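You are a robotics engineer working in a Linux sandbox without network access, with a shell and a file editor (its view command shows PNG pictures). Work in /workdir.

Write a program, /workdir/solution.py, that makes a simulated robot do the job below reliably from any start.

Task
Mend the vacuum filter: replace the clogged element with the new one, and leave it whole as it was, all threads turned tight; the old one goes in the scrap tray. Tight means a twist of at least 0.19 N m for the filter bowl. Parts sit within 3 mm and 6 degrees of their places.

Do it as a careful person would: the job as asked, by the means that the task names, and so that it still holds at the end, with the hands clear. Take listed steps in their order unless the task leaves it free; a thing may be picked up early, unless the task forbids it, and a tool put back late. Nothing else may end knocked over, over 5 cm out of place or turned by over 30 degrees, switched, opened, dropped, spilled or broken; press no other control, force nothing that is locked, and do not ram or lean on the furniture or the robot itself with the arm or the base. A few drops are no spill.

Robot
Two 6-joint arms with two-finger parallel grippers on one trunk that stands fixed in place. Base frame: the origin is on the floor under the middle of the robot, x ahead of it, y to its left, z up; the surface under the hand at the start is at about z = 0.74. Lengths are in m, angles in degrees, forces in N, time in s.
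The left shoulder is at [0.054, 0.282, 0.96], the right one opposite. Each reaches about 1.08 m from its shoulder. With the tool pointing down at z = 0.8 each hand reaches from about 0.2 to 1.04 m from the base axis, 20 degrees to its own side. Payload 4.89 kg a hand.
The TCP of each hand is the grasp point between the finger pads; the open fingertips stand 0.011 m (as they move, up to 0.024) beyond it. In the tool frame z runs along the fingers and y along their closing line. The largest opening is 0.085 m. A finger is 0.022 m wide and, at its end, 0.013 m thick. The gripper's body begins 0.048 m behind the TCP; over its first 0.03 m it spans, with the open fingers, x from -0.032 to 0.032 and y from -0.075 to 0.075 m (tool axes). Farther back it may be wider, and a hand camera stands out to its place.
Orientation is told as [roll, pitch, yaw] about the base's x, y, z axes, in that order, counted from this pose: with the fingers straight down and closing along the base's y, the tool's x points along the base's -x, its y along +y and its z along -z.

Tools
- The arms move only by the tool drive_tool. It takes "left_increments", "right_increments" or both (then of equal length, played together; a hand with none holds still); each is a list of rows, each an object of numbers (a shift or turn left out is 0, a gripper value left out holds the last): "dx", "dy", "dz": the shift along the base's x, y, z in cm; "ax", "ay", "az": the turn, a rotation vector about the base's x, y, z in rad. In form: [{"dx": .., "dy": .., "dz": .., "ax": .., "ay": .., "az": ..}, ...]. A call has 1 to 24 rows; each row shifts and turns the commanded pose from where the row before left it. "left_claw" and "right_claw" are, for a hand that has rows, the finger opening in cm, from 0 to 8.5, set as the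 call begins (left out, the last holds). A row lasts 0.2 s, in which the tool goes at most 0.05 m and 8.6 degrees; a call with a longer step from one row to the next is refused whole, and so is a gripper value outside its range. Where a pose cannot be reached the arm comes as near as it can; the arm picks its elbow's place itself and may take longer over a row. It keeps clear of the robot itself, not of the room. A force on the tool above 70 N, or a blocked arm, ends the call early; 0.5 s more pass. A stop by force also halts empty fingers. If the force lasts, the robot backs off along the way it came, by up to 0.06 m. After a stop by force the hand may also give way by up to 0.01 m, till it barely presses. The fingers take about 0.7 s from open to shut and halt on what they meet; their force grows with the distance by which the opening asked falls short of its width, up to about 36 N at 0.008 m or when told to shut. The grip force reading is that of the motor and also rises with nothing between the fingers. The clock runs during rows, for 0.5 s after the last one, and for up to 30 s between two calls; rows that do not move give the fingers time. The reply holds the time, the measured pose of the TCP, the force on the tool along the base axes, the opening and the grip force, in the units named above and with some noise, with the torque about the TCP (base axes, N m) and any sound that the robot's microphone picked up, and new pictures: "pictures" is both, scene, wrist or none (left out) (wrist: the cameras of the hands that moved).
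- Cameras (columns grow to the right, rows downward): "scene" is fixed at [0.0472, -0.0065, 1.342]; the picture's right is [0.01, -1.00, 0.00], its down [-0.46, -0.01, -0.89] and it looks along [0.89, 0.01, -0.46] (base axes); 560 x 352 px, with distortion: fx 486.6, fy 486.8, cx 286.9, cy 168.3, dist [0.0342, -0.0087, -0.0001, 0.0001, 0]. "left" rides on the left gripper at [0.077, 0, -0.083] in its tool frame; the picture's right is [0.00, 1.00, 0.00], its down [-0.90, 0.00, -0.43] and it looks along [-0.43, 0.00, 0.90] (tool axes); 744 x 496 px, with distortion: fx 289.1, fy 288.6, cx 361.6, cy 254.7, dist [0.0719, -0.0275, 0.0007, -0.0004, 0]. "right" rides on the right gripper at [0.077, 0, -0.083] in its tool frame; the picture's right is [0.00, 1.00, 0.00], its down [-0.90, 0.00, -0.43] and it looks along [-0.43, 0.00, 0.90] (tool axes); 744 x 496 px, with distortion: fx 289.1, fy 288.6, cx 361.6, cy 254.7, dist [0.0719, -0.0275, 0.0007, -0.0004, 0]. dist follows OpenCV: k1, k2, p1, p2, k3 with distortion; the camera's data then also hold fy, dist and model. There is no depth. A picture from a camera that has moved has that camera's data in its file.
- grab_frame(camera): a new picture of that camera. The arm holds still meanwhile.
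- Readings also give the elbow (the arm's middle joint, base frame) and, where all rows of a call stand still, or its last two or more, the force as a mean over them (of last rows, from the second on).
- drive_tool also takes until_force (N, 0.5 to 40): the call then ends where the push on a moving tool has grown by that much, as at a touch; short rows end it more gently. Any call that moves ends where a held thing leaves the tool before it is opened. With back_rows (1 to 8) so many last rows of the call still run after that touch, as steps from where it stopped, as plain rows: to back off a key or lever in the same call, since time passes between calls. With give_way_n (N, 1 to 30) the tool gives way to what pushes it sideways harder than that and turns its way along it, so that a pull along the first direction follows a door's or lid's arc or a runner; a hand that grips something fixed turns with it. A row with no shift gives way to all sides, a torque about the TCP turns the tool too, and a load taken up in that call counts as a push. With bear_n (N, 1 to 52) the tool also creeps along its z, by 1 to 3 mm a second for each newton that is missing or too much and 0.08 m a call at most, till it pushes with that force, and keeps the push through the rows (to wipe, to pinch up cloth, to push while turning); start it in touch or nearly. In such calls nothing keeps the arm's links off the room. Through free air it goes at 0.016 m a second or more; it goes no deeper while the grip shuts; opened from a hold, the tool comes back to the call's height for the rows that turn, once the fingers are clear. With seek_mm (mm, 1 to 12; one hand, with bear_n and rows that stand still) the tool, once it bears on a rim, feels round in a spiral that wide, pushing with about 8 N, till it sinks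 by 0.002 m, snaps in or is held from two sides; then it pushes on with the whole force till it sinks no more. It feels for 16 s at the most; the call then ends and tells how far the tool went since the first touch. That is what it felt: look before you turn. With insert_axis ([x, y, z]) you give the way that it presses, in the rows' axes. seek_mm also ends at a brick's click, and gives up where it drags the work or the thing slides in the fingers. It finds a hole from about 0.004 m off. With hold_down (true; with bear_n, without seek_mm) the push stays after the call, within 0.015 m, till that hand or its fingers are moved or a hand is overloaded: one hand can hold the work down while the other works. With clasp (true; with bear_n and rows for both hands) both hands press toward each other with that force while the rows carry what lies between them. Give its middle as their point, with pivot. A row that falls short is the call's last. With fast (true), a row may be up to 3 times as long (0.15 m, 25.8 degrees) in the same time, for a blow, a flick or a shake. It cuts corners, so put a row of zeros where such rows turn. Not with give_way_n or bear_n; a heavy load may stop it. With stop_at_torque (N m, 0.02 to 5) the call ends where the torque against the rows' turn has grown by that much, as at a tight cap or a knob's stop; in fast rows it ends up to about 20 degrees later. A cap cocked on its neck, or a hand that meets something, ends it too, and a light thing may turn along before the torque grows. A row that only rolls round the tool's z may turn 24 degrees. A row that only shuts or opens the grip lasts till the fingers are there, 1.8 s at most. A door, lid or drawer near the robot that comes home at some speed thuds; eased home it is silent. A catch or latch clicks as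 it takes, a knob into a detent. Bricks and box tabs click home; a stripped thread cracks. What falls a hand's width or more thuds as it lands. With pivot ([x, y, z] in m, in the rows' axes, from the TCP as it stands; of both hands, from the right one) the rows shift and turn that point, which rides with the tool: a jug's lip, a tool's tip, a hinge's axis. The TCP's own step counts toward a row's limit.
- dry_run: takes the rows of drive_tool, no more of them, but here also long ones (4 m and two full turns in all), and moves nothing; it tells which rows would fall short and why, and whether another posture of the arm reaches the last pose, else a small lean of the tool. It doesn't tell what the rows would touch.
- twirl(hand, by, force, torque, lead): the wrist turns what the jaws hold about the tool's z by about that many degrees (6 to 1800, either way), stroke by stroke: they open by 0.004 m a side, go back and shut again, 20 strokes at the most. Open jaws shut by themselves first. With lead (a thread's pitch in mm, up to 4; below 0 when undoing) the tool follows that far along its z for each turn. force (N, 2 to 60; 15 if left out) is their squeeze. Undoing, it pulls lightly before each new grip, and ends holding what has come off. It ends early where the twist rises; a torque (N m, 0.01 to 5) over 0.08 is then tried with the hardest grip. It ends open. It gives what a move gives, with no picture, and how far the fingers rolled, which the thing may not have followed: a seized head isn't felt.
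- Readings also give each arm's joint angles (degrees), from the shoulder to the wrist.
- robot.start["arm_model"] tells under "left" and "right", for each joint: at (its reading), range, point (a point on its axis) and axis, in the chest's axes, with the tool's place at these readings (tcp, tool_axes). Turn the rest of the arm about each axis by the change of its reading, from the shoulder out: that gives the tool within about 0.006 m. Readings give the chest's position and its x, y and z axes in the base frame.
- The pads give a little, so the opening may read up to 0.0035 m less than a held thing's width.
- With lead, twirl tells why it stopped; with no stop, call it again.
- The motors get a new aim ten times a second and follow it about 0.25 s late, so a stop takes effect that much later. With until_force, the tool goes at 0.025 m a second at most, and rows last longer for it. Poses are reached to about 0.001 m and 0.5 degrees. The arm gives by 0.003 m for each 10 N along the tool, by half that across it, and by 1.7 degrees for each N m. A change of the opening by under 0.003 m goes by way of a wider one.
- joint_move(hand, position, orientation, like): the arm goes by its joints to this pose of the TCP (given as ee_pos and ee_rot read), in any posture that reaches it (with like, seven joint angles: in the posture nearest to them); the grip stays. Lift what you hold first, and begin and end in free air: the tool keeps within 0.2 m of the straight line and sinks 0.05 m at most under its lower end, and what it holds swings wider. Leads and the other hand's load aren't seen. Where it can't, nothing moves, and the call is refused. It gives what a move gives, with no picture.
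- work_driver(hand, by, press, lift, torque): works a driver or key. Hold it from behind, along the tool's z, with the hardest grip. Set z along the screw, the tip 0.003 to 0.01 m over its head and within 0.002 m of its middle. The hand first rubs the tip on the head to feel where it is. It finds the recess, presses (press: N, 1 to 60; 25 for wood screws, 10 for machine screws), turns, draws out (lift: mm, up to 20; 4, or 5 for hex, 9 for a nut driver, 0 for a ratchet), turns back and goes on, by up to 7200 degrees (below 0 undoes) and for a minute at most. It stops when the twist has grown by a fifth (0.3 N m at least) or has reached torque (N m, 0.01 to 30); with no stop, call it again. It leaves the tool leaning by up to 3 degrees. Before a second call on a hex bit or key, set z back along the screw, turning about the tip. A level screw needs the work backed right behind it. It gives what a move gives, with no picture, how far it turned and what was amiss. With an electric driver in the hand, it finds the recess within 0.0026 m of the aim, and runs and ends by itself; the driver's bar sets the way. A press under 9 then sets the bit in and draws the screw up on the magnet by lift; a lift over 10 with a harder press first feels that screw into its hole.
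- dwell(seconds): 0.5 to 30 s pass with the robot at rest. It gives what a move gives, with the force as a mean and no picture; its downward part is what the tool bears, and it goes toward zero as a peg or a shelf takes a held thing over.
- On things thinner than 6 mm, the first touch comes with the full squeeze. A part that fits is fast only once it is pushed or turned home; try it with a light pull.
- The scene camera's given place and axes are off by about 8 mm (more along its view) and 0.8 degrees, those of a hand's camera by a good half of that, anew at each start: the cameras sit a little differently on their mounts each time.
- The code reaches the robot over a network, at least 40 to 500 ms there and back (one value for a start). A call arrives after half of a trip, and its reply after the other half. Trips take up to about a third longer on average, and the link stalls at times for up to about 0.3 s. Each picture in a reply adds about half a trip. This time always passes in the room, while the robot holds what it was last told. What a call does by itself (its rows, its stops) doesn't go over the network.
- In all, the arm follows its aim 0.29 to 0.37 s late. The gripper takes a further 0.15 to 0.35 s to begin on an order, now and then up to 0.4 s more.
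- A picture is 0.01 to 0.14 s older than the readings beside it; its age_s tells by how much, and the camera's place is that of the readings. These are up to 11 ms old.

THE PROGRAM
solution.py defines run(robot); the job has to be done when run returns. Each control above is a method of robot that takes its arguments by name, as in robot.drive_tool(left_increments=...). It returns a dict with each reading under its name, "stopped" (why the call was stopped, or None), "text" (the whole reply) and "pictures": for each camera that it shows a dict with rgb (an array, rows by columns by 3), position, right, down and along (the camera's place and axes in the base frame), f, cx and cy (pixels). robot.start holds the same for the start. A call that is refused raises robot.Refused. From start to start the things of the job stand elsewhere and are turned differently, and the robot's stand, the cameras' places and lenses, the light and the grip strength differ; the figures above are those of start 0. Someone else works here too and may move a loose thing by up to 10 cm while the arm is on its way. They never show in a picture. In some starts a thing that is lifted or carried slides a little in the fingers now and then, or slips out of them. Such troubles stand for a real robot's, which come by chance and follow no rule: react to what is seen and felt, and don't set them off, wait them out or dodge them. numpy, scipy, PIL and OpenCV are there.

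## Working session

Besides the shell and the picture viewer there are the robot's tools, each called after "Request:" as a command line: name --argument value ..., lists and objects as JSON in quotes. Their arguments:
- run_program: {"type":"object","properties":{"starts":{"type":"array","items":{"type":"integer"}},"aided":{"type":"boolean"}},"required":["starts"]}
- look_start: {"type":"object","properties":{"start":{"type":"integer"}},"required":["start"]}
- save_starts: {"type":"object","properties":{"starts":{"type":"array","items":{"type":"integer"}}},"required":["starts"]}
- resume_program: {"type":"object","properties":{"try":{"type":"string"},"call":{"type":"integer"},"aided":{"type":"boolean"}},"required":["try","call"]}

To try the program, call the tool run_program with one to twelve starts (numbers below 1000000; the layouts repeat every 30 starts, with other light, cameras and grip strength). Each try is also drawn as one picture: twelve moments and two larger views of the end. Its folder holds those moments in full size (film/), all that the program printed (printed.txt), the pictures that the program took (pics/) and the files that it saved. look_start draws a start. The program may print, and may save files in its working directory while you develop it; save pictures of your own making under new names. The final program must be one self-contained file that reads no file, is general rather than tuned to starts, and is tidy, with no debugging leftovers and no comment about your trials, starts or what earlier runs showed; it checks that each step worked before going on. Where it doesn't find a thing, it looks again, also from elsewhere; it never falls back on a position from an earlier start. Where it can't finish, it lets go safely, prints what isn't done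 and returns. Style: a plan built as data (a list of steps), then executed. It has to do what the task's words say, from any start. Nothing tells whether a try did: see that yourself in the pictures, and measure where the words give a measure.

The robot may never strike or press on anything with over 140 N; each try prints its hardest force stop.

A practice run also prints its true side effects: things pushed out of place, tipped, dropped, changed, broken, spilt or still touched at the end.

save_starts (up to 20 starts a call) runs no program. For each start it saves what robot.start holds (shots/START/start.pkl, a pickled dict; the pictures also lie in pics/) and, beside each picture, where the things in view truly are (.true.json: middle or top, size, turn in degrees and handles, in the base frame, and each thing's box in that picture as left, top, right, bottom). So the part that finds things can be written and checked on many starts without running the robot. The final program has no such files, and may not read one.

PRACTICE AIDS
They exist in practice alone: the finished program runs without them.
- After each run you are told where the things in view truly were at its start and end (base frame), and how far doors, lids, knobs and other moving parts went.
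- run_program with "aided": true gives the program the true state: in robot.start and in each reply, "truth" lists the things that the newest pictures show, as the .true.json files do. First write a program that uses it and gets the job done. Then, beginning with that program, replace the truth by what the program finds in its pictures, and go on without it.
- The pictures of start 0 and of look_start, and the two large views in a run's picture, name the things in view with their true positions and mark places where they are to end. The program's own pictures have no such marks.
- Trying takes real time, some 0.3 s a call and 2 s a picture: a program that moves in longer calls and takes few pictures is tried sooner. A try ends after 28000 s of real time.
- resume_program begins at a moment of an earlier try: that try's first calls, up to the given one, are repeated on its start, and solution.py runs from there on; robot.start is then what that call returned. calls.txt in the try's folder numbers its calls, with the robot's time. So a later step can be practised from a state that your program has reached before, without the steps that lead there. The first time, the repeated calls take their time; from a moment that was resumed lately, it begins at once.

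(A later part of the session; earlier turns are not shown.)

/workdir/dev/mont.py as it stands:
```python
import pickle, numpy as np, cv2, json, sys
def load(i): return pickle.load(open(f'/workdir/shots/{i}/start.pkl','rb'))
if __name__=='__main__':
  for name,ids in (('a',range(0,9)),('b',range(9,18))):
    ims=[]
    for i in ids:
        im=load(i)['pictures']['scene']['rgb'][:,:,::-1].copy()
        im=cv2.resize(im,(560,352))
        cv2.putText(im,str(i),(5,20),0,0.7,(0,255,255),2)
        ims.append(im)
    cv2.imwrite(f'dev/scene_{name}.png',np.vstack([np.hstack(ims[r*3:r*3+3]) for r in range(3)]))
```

View /workdir/dev/scene_a.png

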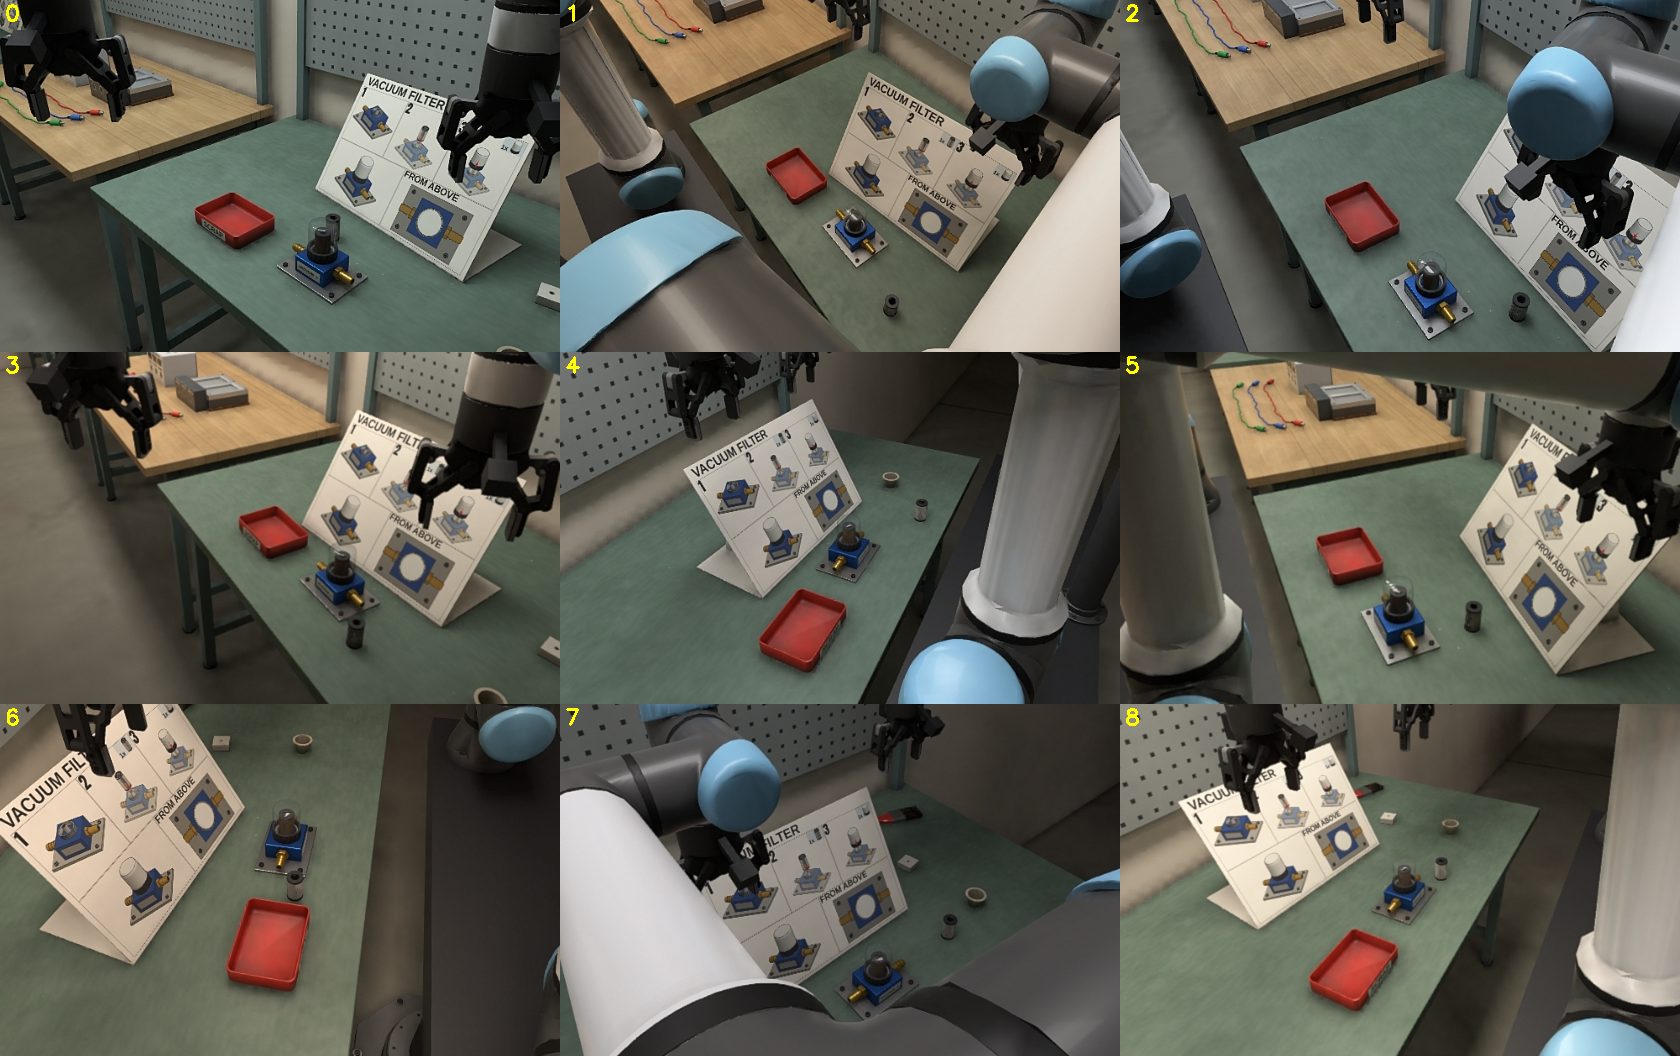

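View /workdir/dev/scene_b.png

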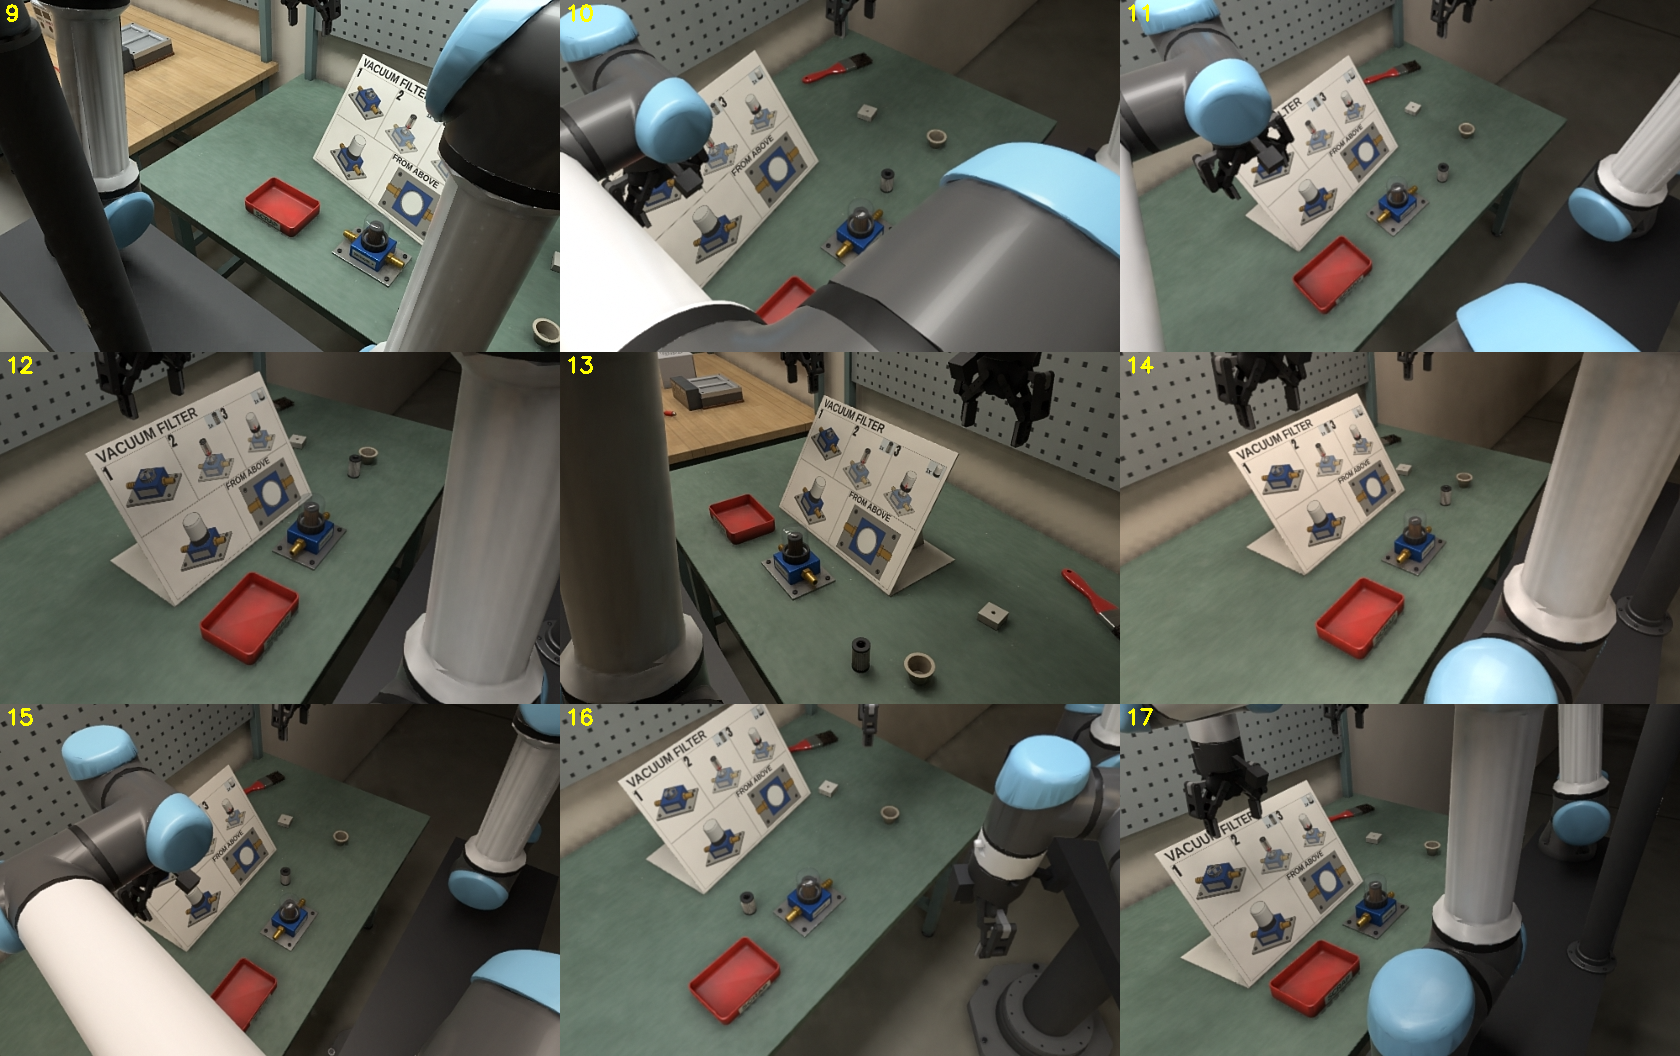

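```bash
cd /workdir; python3 - <<'E'
import sys; sys.path.insert(0,'dev')
from mont import *
ims=[]
for i in (1,2,4,5,9,17):
  for c in ('right','left'):
    im=load(i)['pictures'][c]['rgb'][:,:,::-1].copy()
    im=cv2.resize(im,(496,330),interpolation=cv2.INTER_AREA)
    cv2.putText(im,f'{i}{c}',(5,20),0,0.7,(0,255,255),2)
    ims.append(im)
cv2.imwrite(f'dev/w.png',np.vstack([np.hstack(ims[r*4:r*4+4]) for r in range(3)]))
for i in range(20):
    s=load(i); print(i, s['left_joint angles'], s['right_joint angles'], s['left_ee_rot'], s['pictures']['scene']['position'], s['pictures']['left']['dist'], list(s.keys())[-3:])
E
```

```text
0 [2.5, 10.0, 0.0, 83.1, 93.2, 90.0, 2.5] [3.7, 5.2, 0.0, 97.0, 102.2, 90.0, 3.7] [0.0, 0.0, -0.1] [ 0.0472 -0.0065  1.342 ] [ 0.0719 -0.0275  0.0007 -0.0004  0.    ] ['chest position', 'chest axes', 'pictures']
1 [2.6, 0.6, 0.0, 92.2, 92.8, 90.0, 2.6] [11.4, 1.9, 0.0, 93.4, 95.3, 90.0, 11.4] [0.1, 0.1, 0.0] [ 0.074  -0.3709  1.5984] [ 0.0719 -0.0275  0.0007 -0.0004  0.    ] ['chest position', 'chest axes', 'pictures']
2 [-14.3, -0.9, 0.0, 92.0, 91.1, 90.0, -14.3] [23.2, 14.8, 0.0, 81.4, 96.2, 90.0, 23.2] [0.1, -0.1, 0.0] [ 0.1799 -0.3062  1.5468] [ 0.0719 -0.0275  0.0007 -0.0004  0.    ] ['chest position', 'chest axes', 'pictures']
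3 [7.3, -2.5, 0.0, 93.5, 91.0, 90.0, 7.3] [8.1, -1.3, 0.0, 98.6, 97.3, 90.0, 8.1] [0.0, 0.0, -0.1] [ 0.0228 -0.1281  1.3933] [ 0.0719 -0.0275  0.0007 -0.0004  0.    ] ['chest position', 'chest axes', 'pictures']
4 [10.6, 0.8, 0.0, 91.6, 92.4, 90.0, 10.5] [4.9, 13.8, 0.0, 89.3, 103.1, 90.0, 4.9] [0.0, 0.0, 0.0] [0.0466 0.6959 1.3984] [ 0.0719 -0.0275  0.0007 -0.0004  0.    ] ['chest position', 'chest axes', 'pictures']
5 [18.2, 9.7, 0.0, 90.2, 99.9, 90.0, 18.2] [-5.6, 3.2, 0.0, 100.3, 103.6, 90.0, -5.7] [-0.1, 0.1, 0.1] [ 0.1502 -0.6954  1.3815] [ 0.0719 -0.0275  0.0007 -0.0004  0.    ] ['chest position', 'chest axes', 'pictures']
6 [15.5, 11.0, 0.0, 81.0, 92.0, 90.0, 15.5] [1.3, 11.8, 0.0, 94.0, 105.9, 90.0, 1.3] [0.0, -0.1, 0.0] [0.2885 0.5631 1.4473] [ 0.0719 -0.0275  0.0007 -0.0004  0.    ] ['chest position', 'chest axes', 'pictures']
7 [5.4, -3.7, 0.0, 102.8, 99.1, 90.0, 5.4] [3.3, 16.1, 0.0, 82.3, 98.4, 90.0, 3.3] [0.0, 0.0, 0.0] [0.0161 0.4278 1.5582] [ 0.0719 -0.0275  0.0007 -0.0004  0.    ] ['chest position', 'chest axes', 'pictures']
8 [6.8, 9.1, 0.0, 89.0, 98.1, 90.0, 6.8] [14.6, 5.9, 0.0, 94.9, 100.8, 90.0, 14.6] [0.0, 0.0, 0.0] [0.1226 0.6423 1.3573] [ 0.0719 -0.0275  0.0007 -0.0004  0.    ] ['chest position', 'chest axes', 'pictures']
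9 [0.4, 10.8, 0.0, 84.0, 94.8, 90.0, 0.4] [-3.6, 11.6, 0.0, 92.9, 104.4, 90.0, -3.6] [0.0, 0.1, 0.0] [-0.1992 -0.3461  1.5384] [ 0.0719 -0.0275  0.0007 -0.0004  0.    ] ['chest position', 'chest axes', 'pictures']
10 [6.1, 8.1, 0.0, 98.2, 106.3, 90.0, 6.1] [1.6, 11.8, 0.0, 86.7, 98.5, 90.0, 1.6] [0.0, -0.1, 0.1] [0.1024 0.3938 1.5844] [ 0.0719 -0.0275  0.0007 -0.0004  0.    ] ['chest position', 'chest axes', 'pictures']
11 [13.3, 4.2, 0.0, 94.4, 98.7, 90.0, 13.3] [-8.7, -4.0, 0.0, 95.5, 91.5, 90.0, -8.7] [0.0, 0.0, 0.1] [0.0874 0.3005 1.5661] [ 0.0719 -0.0275  0.0007 -0.0004  0.    ] ['chest position', 'chest axes', 'pictures']
12 [15.0, 5.7, 0.0, 90.3, 96.1, 90.0, 15.0] [-14.1, 6.4, 0.0, 98.5, 104.9, 90.0, -14.1] [0.0, 0.1, 0.0] [0.0377 0.5833 1.3995] [ 0.0719 -0.0275  0.0007 -0.0004  0.    ] ['chest position', 'chest axes', 'pictures']
13 [2.3, 0.4, 0.0, 102.0, 102.4, 90.0, 2.3] [7.2, 7.1, 0.0, 88.3, 95.3, 90.0, 7.2] [0.0, -0.1, -0.1] [ 0.0583 -0.6159  1.3545] [ 0.0719 -0.0275  0.0007 -0.0004  0.    ] ['chest position', 'chest axes', 'pictures']
14 [7.5, -2.3, 0.0, 93.9, 91.6, 90.0, 7.5] [7.3, -2.0, 0.0, 99.8, 97.8, 90.0, 7.3] [0.0, 0.0, 0.0] [0.0171 0.6296 1.3462] [ 0.0719 -0.0275  0.0007 -0.0004  0.    ] ['chest position', 'chest axes', 'pictures']
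15 [10.1, 0.7, 0.0, 95.8, 96.4, 90.0, 10.2] [-3.1, 5.1, 0.0, 85.6, 90.8, 90.0, -3.1] [0.0, 0.0, -0.1] [0.1423 0.4    1.6262] [ 0.0719 -0.0275  0.0007 -0.0004  0.    ] ['chest position', 'chest axes', 'pictures']
16 [10.1, 1.9, 0.0, 101.9, 103.8, 90.0, 10.1] [1.1, 12.5, 0.0, 88.3, 100.7, 90.0, 1.2] [0.0, 0.0, 0.0] [0.7495 0.5492 1.611 ] [ 0.0719 -0.0275  0.0007 -0.0004  0.    ] ['chest position', 'chest axes', 'pictures']
17 [2.7, 0.3, 0.0, 104.7, 105.0, 90.0, 2.7] [13.5, 12.1, 0.0, 80.2, 92.4, 90.0, 13.5] [0.0, 0.0, 0.0] [-0.0978  0.71    1.368 ] [ 0.0719 -0.0275  0.0007 -0.0004  0.    ] ['chest position', 'chest axes', 'pictures']
18 [0.5, 2.9, 0.0, 101.5, 104.4, 90.0, 0.5] [10.4, 17.7, 0.0, 79.8, 97.4, 90.0, 10.4] [0.0, 0.0, 0.0] [0.0292 0.6051 1.4042] [ 0.0719 -0.0275  0.0007 -0.0004  0.    ] ['chest position', 'chest axes', 'pictures']
19 [0.1, 4.9, 0.0, 94.6, 99.5, 90.0, 0.1] [3.2, -5.6, 0.0, 106.3, 100.7, 90.0, 3.2] [0.1, 0.1, -0.1] [0.0897 0.4218 1.6089] [ 0.0719 -0.0275  0.0007 -0.0004  0.    ] ['chest position', 'chest axes', 'pictures']
```

View /workdir/dev/w.png

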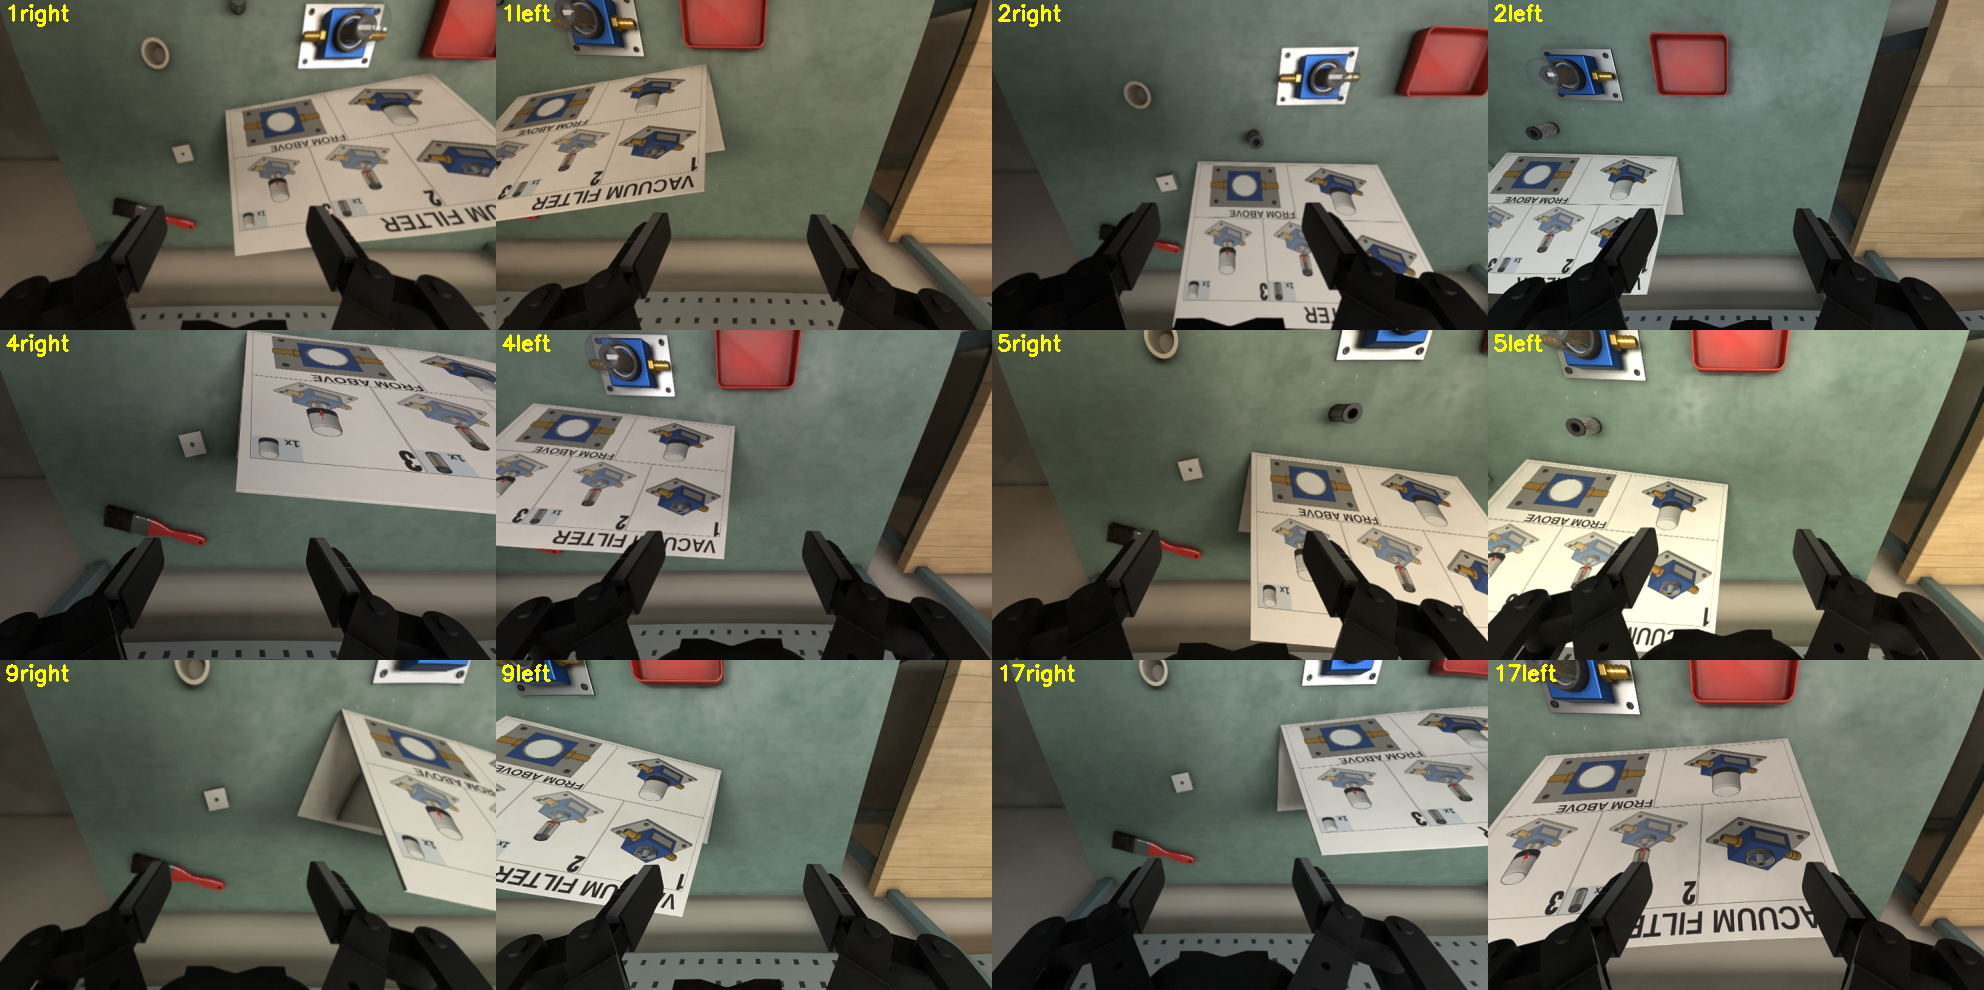

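```bash
cd /workdir; cat > dev/lib0.py <<'E'
import numpy as np, cv2, pickle, math
from scipy.spatial.transform import Rotation as Rot
R0=np.diag([-1.,1,-1])
def ori(roll=0,pitch=0,yaw=0): return Rot.from_euler('xyz',[roll,pitch,yaw],degrees=True).as_matrix()@R0
def rz(a): return Rot.from_euler('z',a,degrees=True).as_matrix()
class Hand:
    def __init__(s,robot,side):
        s.robot=robot; s.side=side; s.last=robot.start; s.n=0
    def get(s,k): return s.last[f'{s.side}_{k}']
    @property
    def pos(s): return np.array(s.get('ee_pos'))
    @property
    def R(s): return ori(*s.get('ee_rot'))
    def note(s,tag,r,full=False):
        s.last=r
        print(f"[{tag}] t={r['clock']} pos={s.get('ee_pos')} rot={s.get('ee_rot')} F={s.get('ft_force')} M={s.get('moment')} gap={s.get('finger_gap')} g={s.get('grasp_force')} J={s.get('joint angles')} stop={r['stopped']}")
        extra=[l for l in r['text'].split('\n') if not l.startswith(('clock','left_','right_','chest'))]
        if extra: print('    TEXT:',extra)
        return r
    def rows(s,rows,tag='',claw=None,**kw):
        kw[s.side+'_increments']=rows
        if claw is not None: kw[s.side+'_claw']=claw*100
        return s.note(tag,s.robot.drive_tool(**kw))
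    def go(s,p,R=None,step=0.04,tag='go',claw=None,**kw):
        d=np.array(p)-s.pos
        w=np.zeros(3) if R is None else Rot.from_matrix(R@s.R.T).as_rotvec()
        n=max(1,math.ceil(np.linalg.norm(d)/step),math.ceil(np.degrees(np.linalg.norm(w))/8))
        row=dict(zip(('dx','dy','dz','ax','ay','az'),map(float,[*(d*100/n),*(w/n)])))
        while n>0:
            k=min(n,24); n-=k
            r=s.rows([row]*k,tag,claw,**kw)
            if r['stopped']: break
        return r
    def grip(s,w): return s.rows([{}],'grip',claw=w)
    def snap(s,name):
        r=s.robot.grab_frame(camera=s.side)
        p=r['pictures'][s.side]
        pickle.dump(dict(pic=p,pos=s.pos,R=s.R,truth=r.get('truth')),open(f'{name}.pkl','wb'))
        return p
    def twirl(s,**kw): return s.note('twirl',s.robot.twirl(hand=s.side,**kw))
def truth(r):
    t=r['truth']; t=t['things'] if isinstance(t,dict) else t
    return {x['name']:x for x in t}
def lookpose(target,dist,yaw,tilt):
    """camera axis through target; tilt = camera's lean from vertical"""
    R=rz(yaw)@ori(0,25.5-tilt,0)
    along=R@np.array([-0.43,0,0.903])
    return np.array(target)-along*dist-R@np.array([0.077,0,-0.083]),R
E
cat > dev/e1.py <<'E'
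def run(robot):
    print(robot.start.keys()); print(robot.start.get('arm_model')); print(robot.start['truth'])
    print([a for a in dir(robot) if not a.startswith('_')])
    T=truth(robot.start)
    h=Hand(robot,'right')
    f=np.array(T['filter bowl']['centre']); e=np.array(T['new element']['centre']); L=np.array(T['filter leaflet']['centre'])
    h.go([0.45,-0.05,1.08],ori())
    h.go(*lookpose(L+[0,0,0.0],0.27,0,60)); h.snap('leaflet')
    h.go([0.45,0.0,1.0],ori())
    h.go(*lookpose([f[0],f[1],0.78],0.30,0,0)); h.snap('top')
    h.go([f[0],f[1],0.89],ori()); h.snap('above')
    h.go(*lookpose([f[0],f[1],0.82],0.19,0,70)); h.snap('side')
    h.go([f[0],f[1],0.95],ori())
    h.go([e[0],e[1],0.95],ori())
    h.go([e[0],e[1],0.83],ori()); h.snap('elem')
    h.go([e[0],e[1],0.95],ori())
E
cat dev/lib0.py dev/e1.py > solution.py
```

```text
(no output)
```

Request:
run_program --starts '[2]' --aided true

```text
start 2: the program ran to its end; ended at 23 s after 15 calls; force stops 0; side effects: none; picture: runs/002_start2/film.png
truly, at the start (base frame, m): new element middle [0.6, -0.012, 0.766], turned 106.0 degrees; filter bowl middle [0.485, 0.1, 0.817], turned -90.0 degrees; clogged element middle [0.485, 0.1, 0.808], turned -90.0 degrees; scrap top [0.465, 0.335, 0.744], turned -90.0 degrees; filter leaflet middle [0.762, 0.065, 0.873], turned -91.0 degrees; wet pulp pot middle [0.515, -0.24, 0.756], turned -103.0 degrees; white sensor block middle [0.715, -0.22, 0.749], turned 12.0 degrees; scrap tray middle [0.465, 0.335, 0.757], turned -90.0 degrees
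truly, at the end (base frame, m): new element middle [0.6, -0.012, 0.766], turned 106.0 degrees; filter bowl middle [0.485, 0.1, 0.817], turned -90.0 degrees; clogged element middle [0.485, 0.1, 0.808], turned -90.0 degrees; scrap top [0.465, 0.335, 0.744], turned -90.0 degrees; filter leaflet middle [0.762, 0.065, 0.873], turned -91.0 degrees; wet pulp pot middle [0.515, -0.24, 0.756], turned -103.0 degrees; white sensor block middle [0.715, -0.22, 0.749], turned 12.0 degrees; scrap tray middle [0.465, 0.335, 0.757], turned -90.0 degrees
 1.0778] rot=[0.0, -0.2, 0.0] F=[0.2, -0.2, -0.4] M=[0.01, -0.01, -0.02] gap=0.085 g=0.1 J=[29.1, 4.4, 0.0, 94.9, 99.4, 90.1, 29.1] stop=None
    TEXT: ["right joints allow a turn about the tool's z of: [140.0, -200.0]"]
[go] t=3.9 pos=[0.6394, 0.0638, 0.9848] rot=[-0.4, -34.0, 0.1] F=[0.0, 0.1, 0.0] M=[-0.02, -0.01, 0.0] gap=0.085 g=0.1 J=[35.8, 30.2, 0.0, 88.7, 147.5, 109.4, 30.9] stop=None
    TEXT: ["right joints allow a turn about the tool's z of: [140.0, -200.0]"]
[go] t=6.7 pos=[0.4486, 0.001, 0.9988] rot=[0.4, -0.5, 0.0] F=[0.0, 0.4, 0.5] M=[-0.03, 0.0, 0.0] gap=0.085 g=0.1 J=[33.7, 11.9, 0.0, 98.2, 110.8, 90.0, 33.7] stop=None
    TEXT: ["right joints allow a turn about the tool's z of: [140.0, -200.0]"]
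[go] t=8.6 pos=[0.5207, 0.1013, 0.9751] rot=[0.0, 25.5, 0.1] F=[-0.5, 0.1, -0.1] M=[0.01, -0.02, -0.03] gap=0.085 g=0.1 J=[32.7, 40.4, 0.0, 57.3, 75.8, 76.7, 30.0] stop=None
    TEXT: ["right joints allow a turn about the tool's z of: [140.0, -200.0]"]
[go] t=10.9 pos=[0.4857, 0.0996, 0.8898] rot=[0.0, 0.3, 0.0] F=[-0.6, -0.2, -0.1] M=[0.0, 0.01, -0.01] gap=0.085 g=0.1 J=[39.1, 30.8, 0.0, 88.8, 119.3, 89.8, 39.0] stop=None
    TEXT: ["right joints allow a turn about the tool's z of: [130.0, -210.0]"]
[go] t=13.8 pos=[0.4193, 0.1015, 0.8781] rot=[0.2, -44.8, -0.1] F=[-0.5, -0.3, 0.4] M=[0.0, 0.01, 0.0] gap=0.085 g=0.0 J=[56.0, 31.6, 0.0, 113.1, 173.7, 125.6, 46.6] stop=None
    TEXT: ["right joints allow a turn about the tool's z of: [120.0, -220.0]"]
[go] t=16.7 pos=[0.4844, 0.098, 0.9514] rot=[0.0, 0.3, -0.1] F=[0.0, -0.8, 0.1] M=[0.03, 0.01, 0.04] gap=0.085 g=0.1 J=[39.1, 27.0, 0.0, 85.0, 111.8, 89.9, 39.3] stop=None
    TEXT: ["right joints allow a turn about the tool's z of: [130.0, -210.0]"]
[go] t=18.5 pos=[0.6014, -0.0116, 0.9486] rot=[0.0, 0.0, -0.1] F=[0.1, -0.7, 0.5] M=[0.02, 0.02, 0.01] gap=0.085 g=0.0 J=[25.7, 28.0, 0.0, 83.6, 111.6, 90.0, 25.8] stop=None
    TEXT: ["right joints allow a turn about the tool's z of: [150.0, -200.0]"]
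[go] t=20.1 pos=[0.5997, -0.0128, 0.83] rot=[-0.1, -0.1, -0.1] F=[-0.9, 0.4, -0.9] M=[-0.02, -0.01, -0.02] gap=0.085 g=0.1 J=[25.6, 35.6, 0.0, 90.9, 126.5, 90.2, 25.8] stop=None
    TEXT: ["right joints allow a turn about the tool's z of: [150.0, -200.0]"]
[go] t=22.6 pos=[0.5993, -0.0115, 0.9521] rot=[-0.1, -0.2, -0.2] F=[-0.9, -0.5, 0.3] M=[0.02, 0.02, 0.0] gap=0.085 g=0.1 J=[25.8, 27.8, 0.0, 83.7, 111.5, 90.2, 25.9] stop=None
    TEXT: ["right joints allow a turn about the tool's z of: [150.0, -200.0]"]
```

```bash
cd /workdir; ls runs/002_start2 runs/002_start2/pics; head -c 5000 runs/002_start2/printed.txt; cat runs/002_start2/calls.txt | cut -c1-150 | head
```

```text
runs/002_start2:
above.pkl
calls.txt
elem.pkl
film
film.png
leaflet.pkl
pics
printed.txt
side.pkl
solution.py
top.pkl

runs/002_start2/pics:
000_left.json
000_left.png
000_right.json
000_right.png
000_scene.json
000_scene.png
003_right.json
003_right.png
007_right.json
007_right.png
009_right.json
009_right.png
012_right.json
012_right.png
017_right.json
017_right.png
dict_keys(['stopped', 'text', 'clock', 'left_ee_pos', 'left_ee_rot', 'left_ft_force', 'left_moment', 'left_finger_gap', 'left_grasp_force', 'left_joint angles', 'left_elbow', 'right_ee_pos', 'right_ee_rot', 'right_ft_force', 'right_moment', 'right_finger_gap', 'right_grasp_force', 'right_joint angles', 'right_elbow', 'chest position', 'chest axes', 'truth', 'pictures', 'arm_model'])
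{'left': {'at': [-14.34, -0.85, 0.0, 91.96, 91.11, 90.0, -14.35], 'range': [[-170.0, 170.0], [-95.0, 112.0], [0.0, 0.0], [2.0, 164.0], [-66.0, 273.0], [-170.0, 170.0], [-175.0, 175.0]], 'point': [[0.06, 0.42, 0.0], [0.0942, 0.2863, 0.0], [0.0942, 0.2863, 0.0], [0.0556, 0.4117, 0.425], [0.4353, 0.5088, 0.4174], [0.4668, 0.3857, 0.4174], [0.5637, 0.4105, 0.3174]], 'axis': [[0.0, 0.0, -1.0], [-0.2478, 0.9688, 0.0], [0.0, 0.0, 0.0], [-0.2478, 0.9688, 0.0], [0.2478, -0.9688, 0.0], [0.9688, 0.2478, 0.0001], [-0.0001, 0.0, 1.0]], 'slides': [False, False, False, False, False, False, False], 'tcp': [0.5637, 0.4105, 0.1753], 'tool_axes': [[-1.0, 0.0, -0.0001], [0.0, 1.0, 0.0], [0.0001, 0.0, -1.0]]}, 'right': {'at': [23.19, 14.79, 0.0, 81.38, 96.21, 90.01, 23.18], 'range': [[-170.0, 170.0], [-95.0, 112.0], [0.0, 0.0], [2.0, 164.0], [-66.0, 273.0], [-170.0, 170.0], [-175.0, 175.0]], 'point': [[0.06, -0.42, 0.0], [0.0057, -0.2932, 0.0], [0.0057, -0.2932, 0.0], [0.157, -0.3708, 0.4109], [0.5152, -0.2174, 0.3688], [0.4652, -0.1006, 0.3688], [0.5572, -0.0612, 0.2688]], 'axis': [[0.0, 0.0, 1.0], [-0.3938, 0.9192, 0.0], [0.0, 0.0, 0.0], [-0.3938, 0.9192, 0.0], [0.3938, -0.9192, 0.0], [-0.9192, -0.3938, -0.0006], [0.0007, 0.0001, -1.0]], 'slides': [False, False, False, False, False, False, False], 'tcp': [0.5573, -0.0612, 0.1268], 'tool_axes': [[-1.0, -0.0002, -0.0007], [-0.0002, 1.0, 0.0001], [0.0007, 0.0001, -1.0]]}}
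[{'name': 'new element', 'centre': [0.6, -0.012, 0.766], 'size': [0.03, 0.03, 0.052], 'yaw': 106.0, 'tilt': 0, 'foot_top_z': [0.74, 0.792]}, {'name': 'filter bowl', 'centre': [0.485, 0.1, 0.817], 'size': [0.057, 0.057, 0.07], 'yaw': -90.0, 'tilt': 0, 'foot_top_z': [0.782, 0.852]}, {'name': 'clogged element', 'centre': [0.485, 0.1, 0.808], 'size': [0.03, 0.03, 0.052], 'yaw': -90.0, 'tilt': 0, 'foot_top_z': [0.782, 0.834]}, {'name': 'scrap', 'top': [0.465, 0.335, 0.744], 'size': [0.144, 0.104], 'yaw': -90.0}, {'name': 'filter leaflet', 'centre': [0.762, 0.065, 0.873], 'size': [0.42, 0.193, 0.265], 'yaw': -91.0, 'tilt': 0, 'foot_top_z': [0.74, 1.005]}, {'name': 'wet pulp pot', 'centre': [0.515, -0.24, 0.756], 'size': [0.048, 0.048, 0.032], 'yaw': -103.0, 'tilt': 0, 'foot_top_z': [0.74, 0.772]}, {'name': 'white sensor block', 'centre': [0.715, -0.22, 0.749], 'size': [0.04, 0.04, 0.018], 'yaw': 12.0, 'tilt': 0, 'foot_top_z': [0.74, 0.758]}, {'name': 'scrap tray', 'centre': [0.465, 0.335, 0.757], 'size': [0.15, 0.11, 0.035], 'yaw': -90.0, 'tilt': 0, 'foot_top_z': [0.74, 0.775]}]
['Refused', 'start']
[go] t=1.5 pos=[0.449, -0.0498, 1.0778] rot=[0.0, -0.2, 0.0] F=[0.2, -0.2, -0.4] M=[0.01, -0.01, -0.02] gap=0.085 g=0.1 J=[29.1, 4.4, 0.0, 94.9, 99.4, 90.1, 29.1] stop=None
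    TEXT: ["right joints allow a turn about the tool's z of: [140.0, -200.0]"]
[go] t=3.9 pos=[0.6394, 0.0638, 0.9848] rot=[-0.4, -34.0, 0.1] F=[0.0, 0.1, 0.0] M=[-0.02, -0.01, 0.0] gap=0.085 g=0.1 J=[35.8, 30.2, 0.0, 88.7, 147.5, 109.4, 30.9] stop=None
    TEXT: ["right joints allow a turn about the tool's z of: [140.0, -200.0]"]
[go] t=6.7 pos=[0.4486, 0.001, 0.9988] rot=[0.4, -0.5, 0.0] F=[0.0, 0.4, 0.5] M=[-0.03, 0.0, 0.0] gap=0.085 g=0.1 J=[33.7, 11.9, 0.0, 98.2, 110.8, 90.0, 33.7] stop=None
    TEXT: ["right joints allow a turn about the tool's z of: [140.0, -200.0]"]
[go] t=8.6 pos=[0.5207, 0.1013, 0.9751] rot=[0.0, 25.5, 0.1] F=[-0.5, 0.1, -0.1] M=[0.01, -0.02, -0.03] gap=0.085 g=0.1 J=[32.7, 40.4, 0.0, 57.3, 75.8, 76.7, 30.0] stop=None
    TEXT: ["right joints allow a turn about the tool's z of: [140.0, -200.0]"]
[go] t=10.9 pos=[0.4857, 0.0996, 0.8898] rot=[0.0, 0.3, 0.0] F=[-0.6, -0.2, -0.1] M=[0.0, 0.01, -0.01] gap=0.085 g=0.1 J=[39.1, 30.8, 0.0, 88.8, 119.3, 89.8, 39.0] stop=None
    TEXT: ["right joints allow a turn about the tool's z of: [130.0, -210.0]"]
[go] t=13.8 pos=[0.4193, 0.1015, 0.8781] rot=[0.2, -44.8, -0.1] F=[-0.5, -0.3, 0.4] M=[0.0, 0.01, 0.0] gap=0.085 g=0.0 J=[56.0, 31.6, 0.0, 113.1, 173.7, 125.6, 46.6] stop=None
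    TEXT: ["right joints allow a turn about the tool's z of: [120.0, -220.0]"]
[go] t=16.7 pos=[0.4844, 0.098, 0.9514] rot=[0.0, 0.3, -0.1] F=[0.0, -0.8, 0.1] M=[0.03, 0.01, 0.04] gap=0.085 g=0.1 J=[39.1, 27.0, 0.0, 85.0, 111.8, 89.9, 39.3] stop=None
    TEXT: ["right joints allow a turn about the tool's z of: [130.0, -210.0]"]
[go] t=18.5 pos=[0.6014, -0.0116, 0.9486] rot=[0.0, 0.0, -0.1] F=[0.1, -0.7, 0.5] M=[0.02, 0.02, 0.01] gap=0.085 g=0.0 J=[25.7, 28.0, 0.0, 83.6, 111.6, 90.0, 25.8] stop=None
    TEXT: ["right joints allow a turn about the tool's z of: [150.0, -200.0]"]
[go] t=20.1 pos=[0.5997, -0.0128, 0.83] rot=[-0.1, -0.1, -0.1 1.5 s drive_tool
2 3.9 s drive_tool
3 4.4 s grab_frame
4 6.7 s drive_tool
5 8.6 s drive_tool
6 8.9 s grab_frame
7 10.9 s drive_tool
8 11.3 s grab_frame
9 13.8 s drive_tool
10 14.1 s grab_frame
```

View /workdir/runs/002_start2/pics/003_right.png

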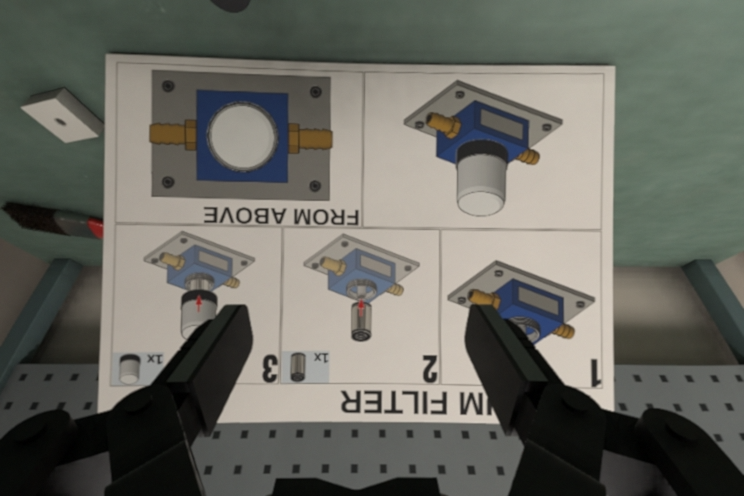

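```bash
cd /workdir; python3 - <<'E'
import cv2,numpy as np
ims=[cv2.imread(f'runs/002_start2/pics/{n}_right.png') for n in ('007','009','012','017')]
cv2.imwrite('dev/w.png',np.vstack([np.hstack(ims[:2]),np.hstack(ims[2:])]))
E
```

```text
(no output)
```

View /workdir/dev/w.png

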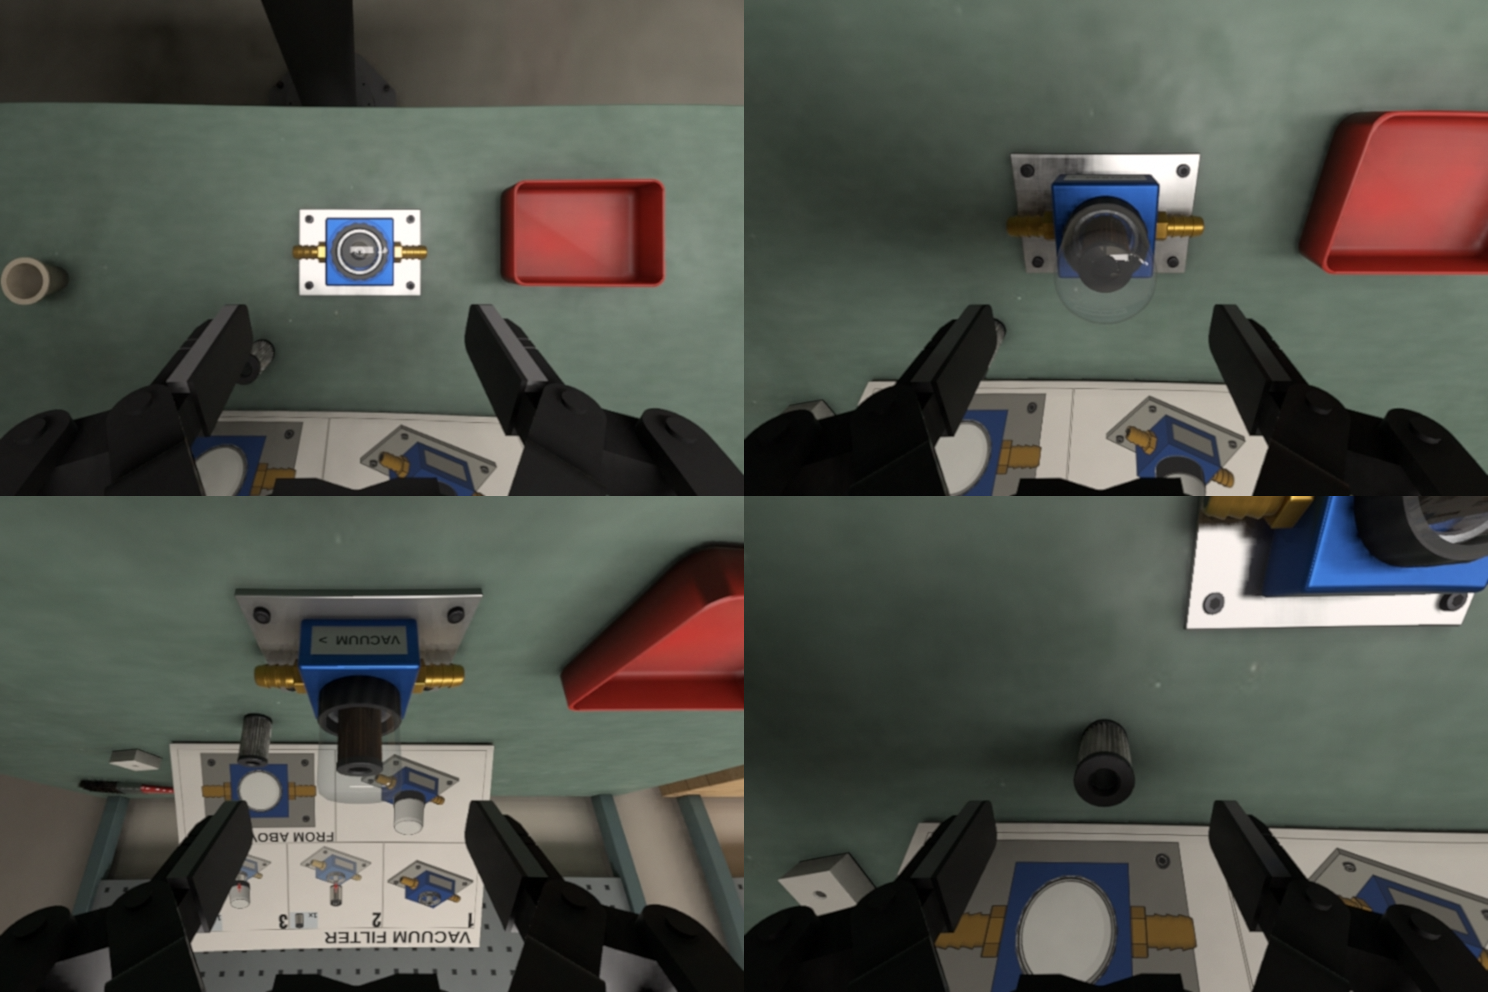

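```bash
cd /workdir; sed -i "s/not l.startswith(('clock','left_','right_','chest'))/not l.startswith(('clock','left_','right_','chest','right joints','left joints'))/" dev/lib0.py; cat > dev/e2.py <<'E'
def run(robot):
    T=truth(robot.start)
    h=Hand(robot,'right')
    f=np.array(T['filter bowl']['centre']); e=np.array(T['new element']['centre'])
    h.go([0.45,-0.05,1.08],ori())
    h.go([f[0],f[1],0.89],ori()); 
    h.go([f[0],f[1],0.828],ori()); h.go([f[0],f[1],0.828],ori()); h.snap('around')
    h.grip(0.0); h.snap('gripped')
    r=h.twirl(by=-180,force=30,lead=-2)
    print(r.keys())
    print(truth(h.robot.grab_frame(camera='right'))['filter bowl'])
    for i in range(8):
        r=h.twirl(by=-180,force=30,lead=-2)
        print(truth(h.robot.grab_frame(camera='right'))['filter bowl'])
        if h.get('finger_gap')<0.054: break
E
cat dev/lib0.py dev/e2.py > solution.py
```

```text
(no output)
```

Request:
run_program --starts '[2]' --aided true

```text
start 2: the program ran to its end; ended at 207 s after 21 calls; force stops 0; side effects: vf bowl is still touched; picture: runs/003_start2/film.png
truly, at the start (base frame, m): new element middle [0.6, -0.012, 0.766], turned 106.0 degrees; filter bowl middle [0.485, 0.1, 0.817], turned -90.0 degrees; clogged element middle [0.485, 0.1, 0.808], turned -90.0 degrees; scrap top [0.465, 0.335, 0.744], turned -90.0 degrees; filter leaflet middle [0.762, 0.065, 0.873], turned -91.0 degrees; wet pulp pot middle [0.515, -0.24, 0.756], turned -103.0 degrees; white sensor block middle [0.715, -0.22, 0.749], turned 12.0 degrees; scrap tray middle [0.465, 0.335, 0.757], turned -90.0 degrees
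truly, at the end (base frame, m): new element middle [0.6, -0.012, 0.766], turned 106.0 degrees; filter bowl middle [0.485, 0.1, 0.831], turned 41.0 degrees; clogged element middle [0.485, 0.1, 0.808], turned -90.0 degrees; scrap top [0.465, 0.335, 0.744], turned -90.0 degrees; scrap tray middle [0.465, 0.335, 0.757], turned -90.0 degrees; filter leaflet middle [0.762, 0.065, 0.873], turned -91.0 degrees; white sensor block middle [0.715, -0.22, 0.749], turned 12.0 degrees
trokes', 'truth', 'pictures'])
{'name': 'filter bowl', 'centre': [0.485, 0.1, 0.818], 'size': [0.057, 0.057, 0.07], 'yaw': 91.0, 'tilt': 0, 'foot_top_z': [0.784, 0.853]}
[twirl] t=61.9 pos=[0.4846, 0.1, 0.8323] rot=[0.0, -0.1, -179.7] F=[-0.4, 0.4, -0.6] M=[0.05, 0.01, 0.02] gap=0.0665 g=0.0 J=[39.3, 35.0, 0.0, 91.7, 126.6, 89.9, -141.0] stop=None
    TEXT: ['fingers rolled: -180.0', 'strokes: 3']
{'name': 'filter bowl', 'centre': [0.485, 0.1, 0.82], 'size': [0.057, 0.057, 0.07], 'yaw': -89.0, 'tilt': 0, 'foot_top_z': [0.785, 0.855]}
[twirl] t=93.2 pos=[0.4847, 0.1, 0.8334] rot=[0.3, 0.0, -179.9] F=[0.5, 0.2, 0.4] M=[-0.03, -0.02, -0.03] gap=0.0665 g=0.0 J=[39.3, 34.9, 0.0, 91.4, 126.1, 90.2, -140.9] stop=None
    TEXT: ['fingers rolled: -180.0', 'strokes: 3']
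{'name': 'filter bowl', 'centre': [0.485, 0.1, 0.821], 'size': [0.057, 0.057, 0.07], 'yaw': 91.0, 'tilt': 0, 'foot_top_z': [0.787, 0.856]}
[twirl] t=124.8 pos=[0.4859, 0.1002, 0.835] rot=[0.1, 0.3, -179.6] F=[-0.5, 0.8, 0.2] M=[0.0, -0.01, 0.02] gap=0.0665 g=0.0 J=[39.3, 34.7, 0.0, 91.6, 126.3, 90.2, -141.1] stop=None
    TEXT: ['fingers rolled: -180.0', 'strokes: 3']
{'name': 'filter bowl', 'centre': [0.485, 0.1, 0.823], 'size': [0.057, 0.057, 0.07], 'yaw': -89.0, 'tilt': 0, 'foot_top_z': [0.788, 0.858]}
[twirl] t=155.8 pos=[0.4849, 0.1006, 0.8383] rot=[-0.4, 0.2, -179.7] F=[0.5, -0.1, 0.1] M=[0.0, 0.01, -0.04] gap=0.0672 g=0.0 J=[39.1, 34.3, 0.0, 91.9, 126.6, 89.8, -141.2] stop=None
    TEXT: ['fingers rolled: -180.0', 'strokes: 3']
{'name': 'filter bowl', 'centre': [0.485, 0.1, 0.824], 'size': [0.057, 0.057, 0.07], 'yaw': 91.0, 'tilt': 0, 'foot_top_z': [0.79, 0.859]}
[twirl] t=188.4 pos=[0.4845, 0.1006, 0.8405] rot=[0.0, -0.2, -179.7] F=[-0.6, 0.4, 0.1] M=[0.01, 0.0, -0.01] gap=0.0672 g=0.1 J=[39.2, 34.3, 0.0, 91.4, 125.6, 89.9, -141.1] stop=None
    TEXT: ['fingers rolled: -180.0', 'strokes: 3']
{'name': 'filter bowl', 'centre': [0.485, 0.1, 0.826], 'size': [0.057, 0.057, 0.07], 'yaw': -89.0, 'tilt': 0, 'foot_top_z': [0.791, 0.861]}
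[twirl] t=206.2 pos=[0.4857, 0.1001, 0.8452] rot=[0.2, -0.2, -169.7] F=[-0.3, 0.4, -0.7] M=[0.0, 0.02, -0.02] gap=0.0531 g=35.8 J=[39.2, 34.0, 0.0, 90.9, 124.7, 89.9, -151.1] stop=it has come off its thread and is still held
    TEXT: ['fingers rolled: -130.0', 'strokes: 2', 'stopped: it has come off its thread and is still held']
{'name': 'filter bowl', 'centre': [0.485, 0.1, 0.831], 'size': [0.057, 0.057, 0.07], 'yaw': 41.0, 'tilt': 0, 'foot_top_z': [0.796, 0.866]}
```

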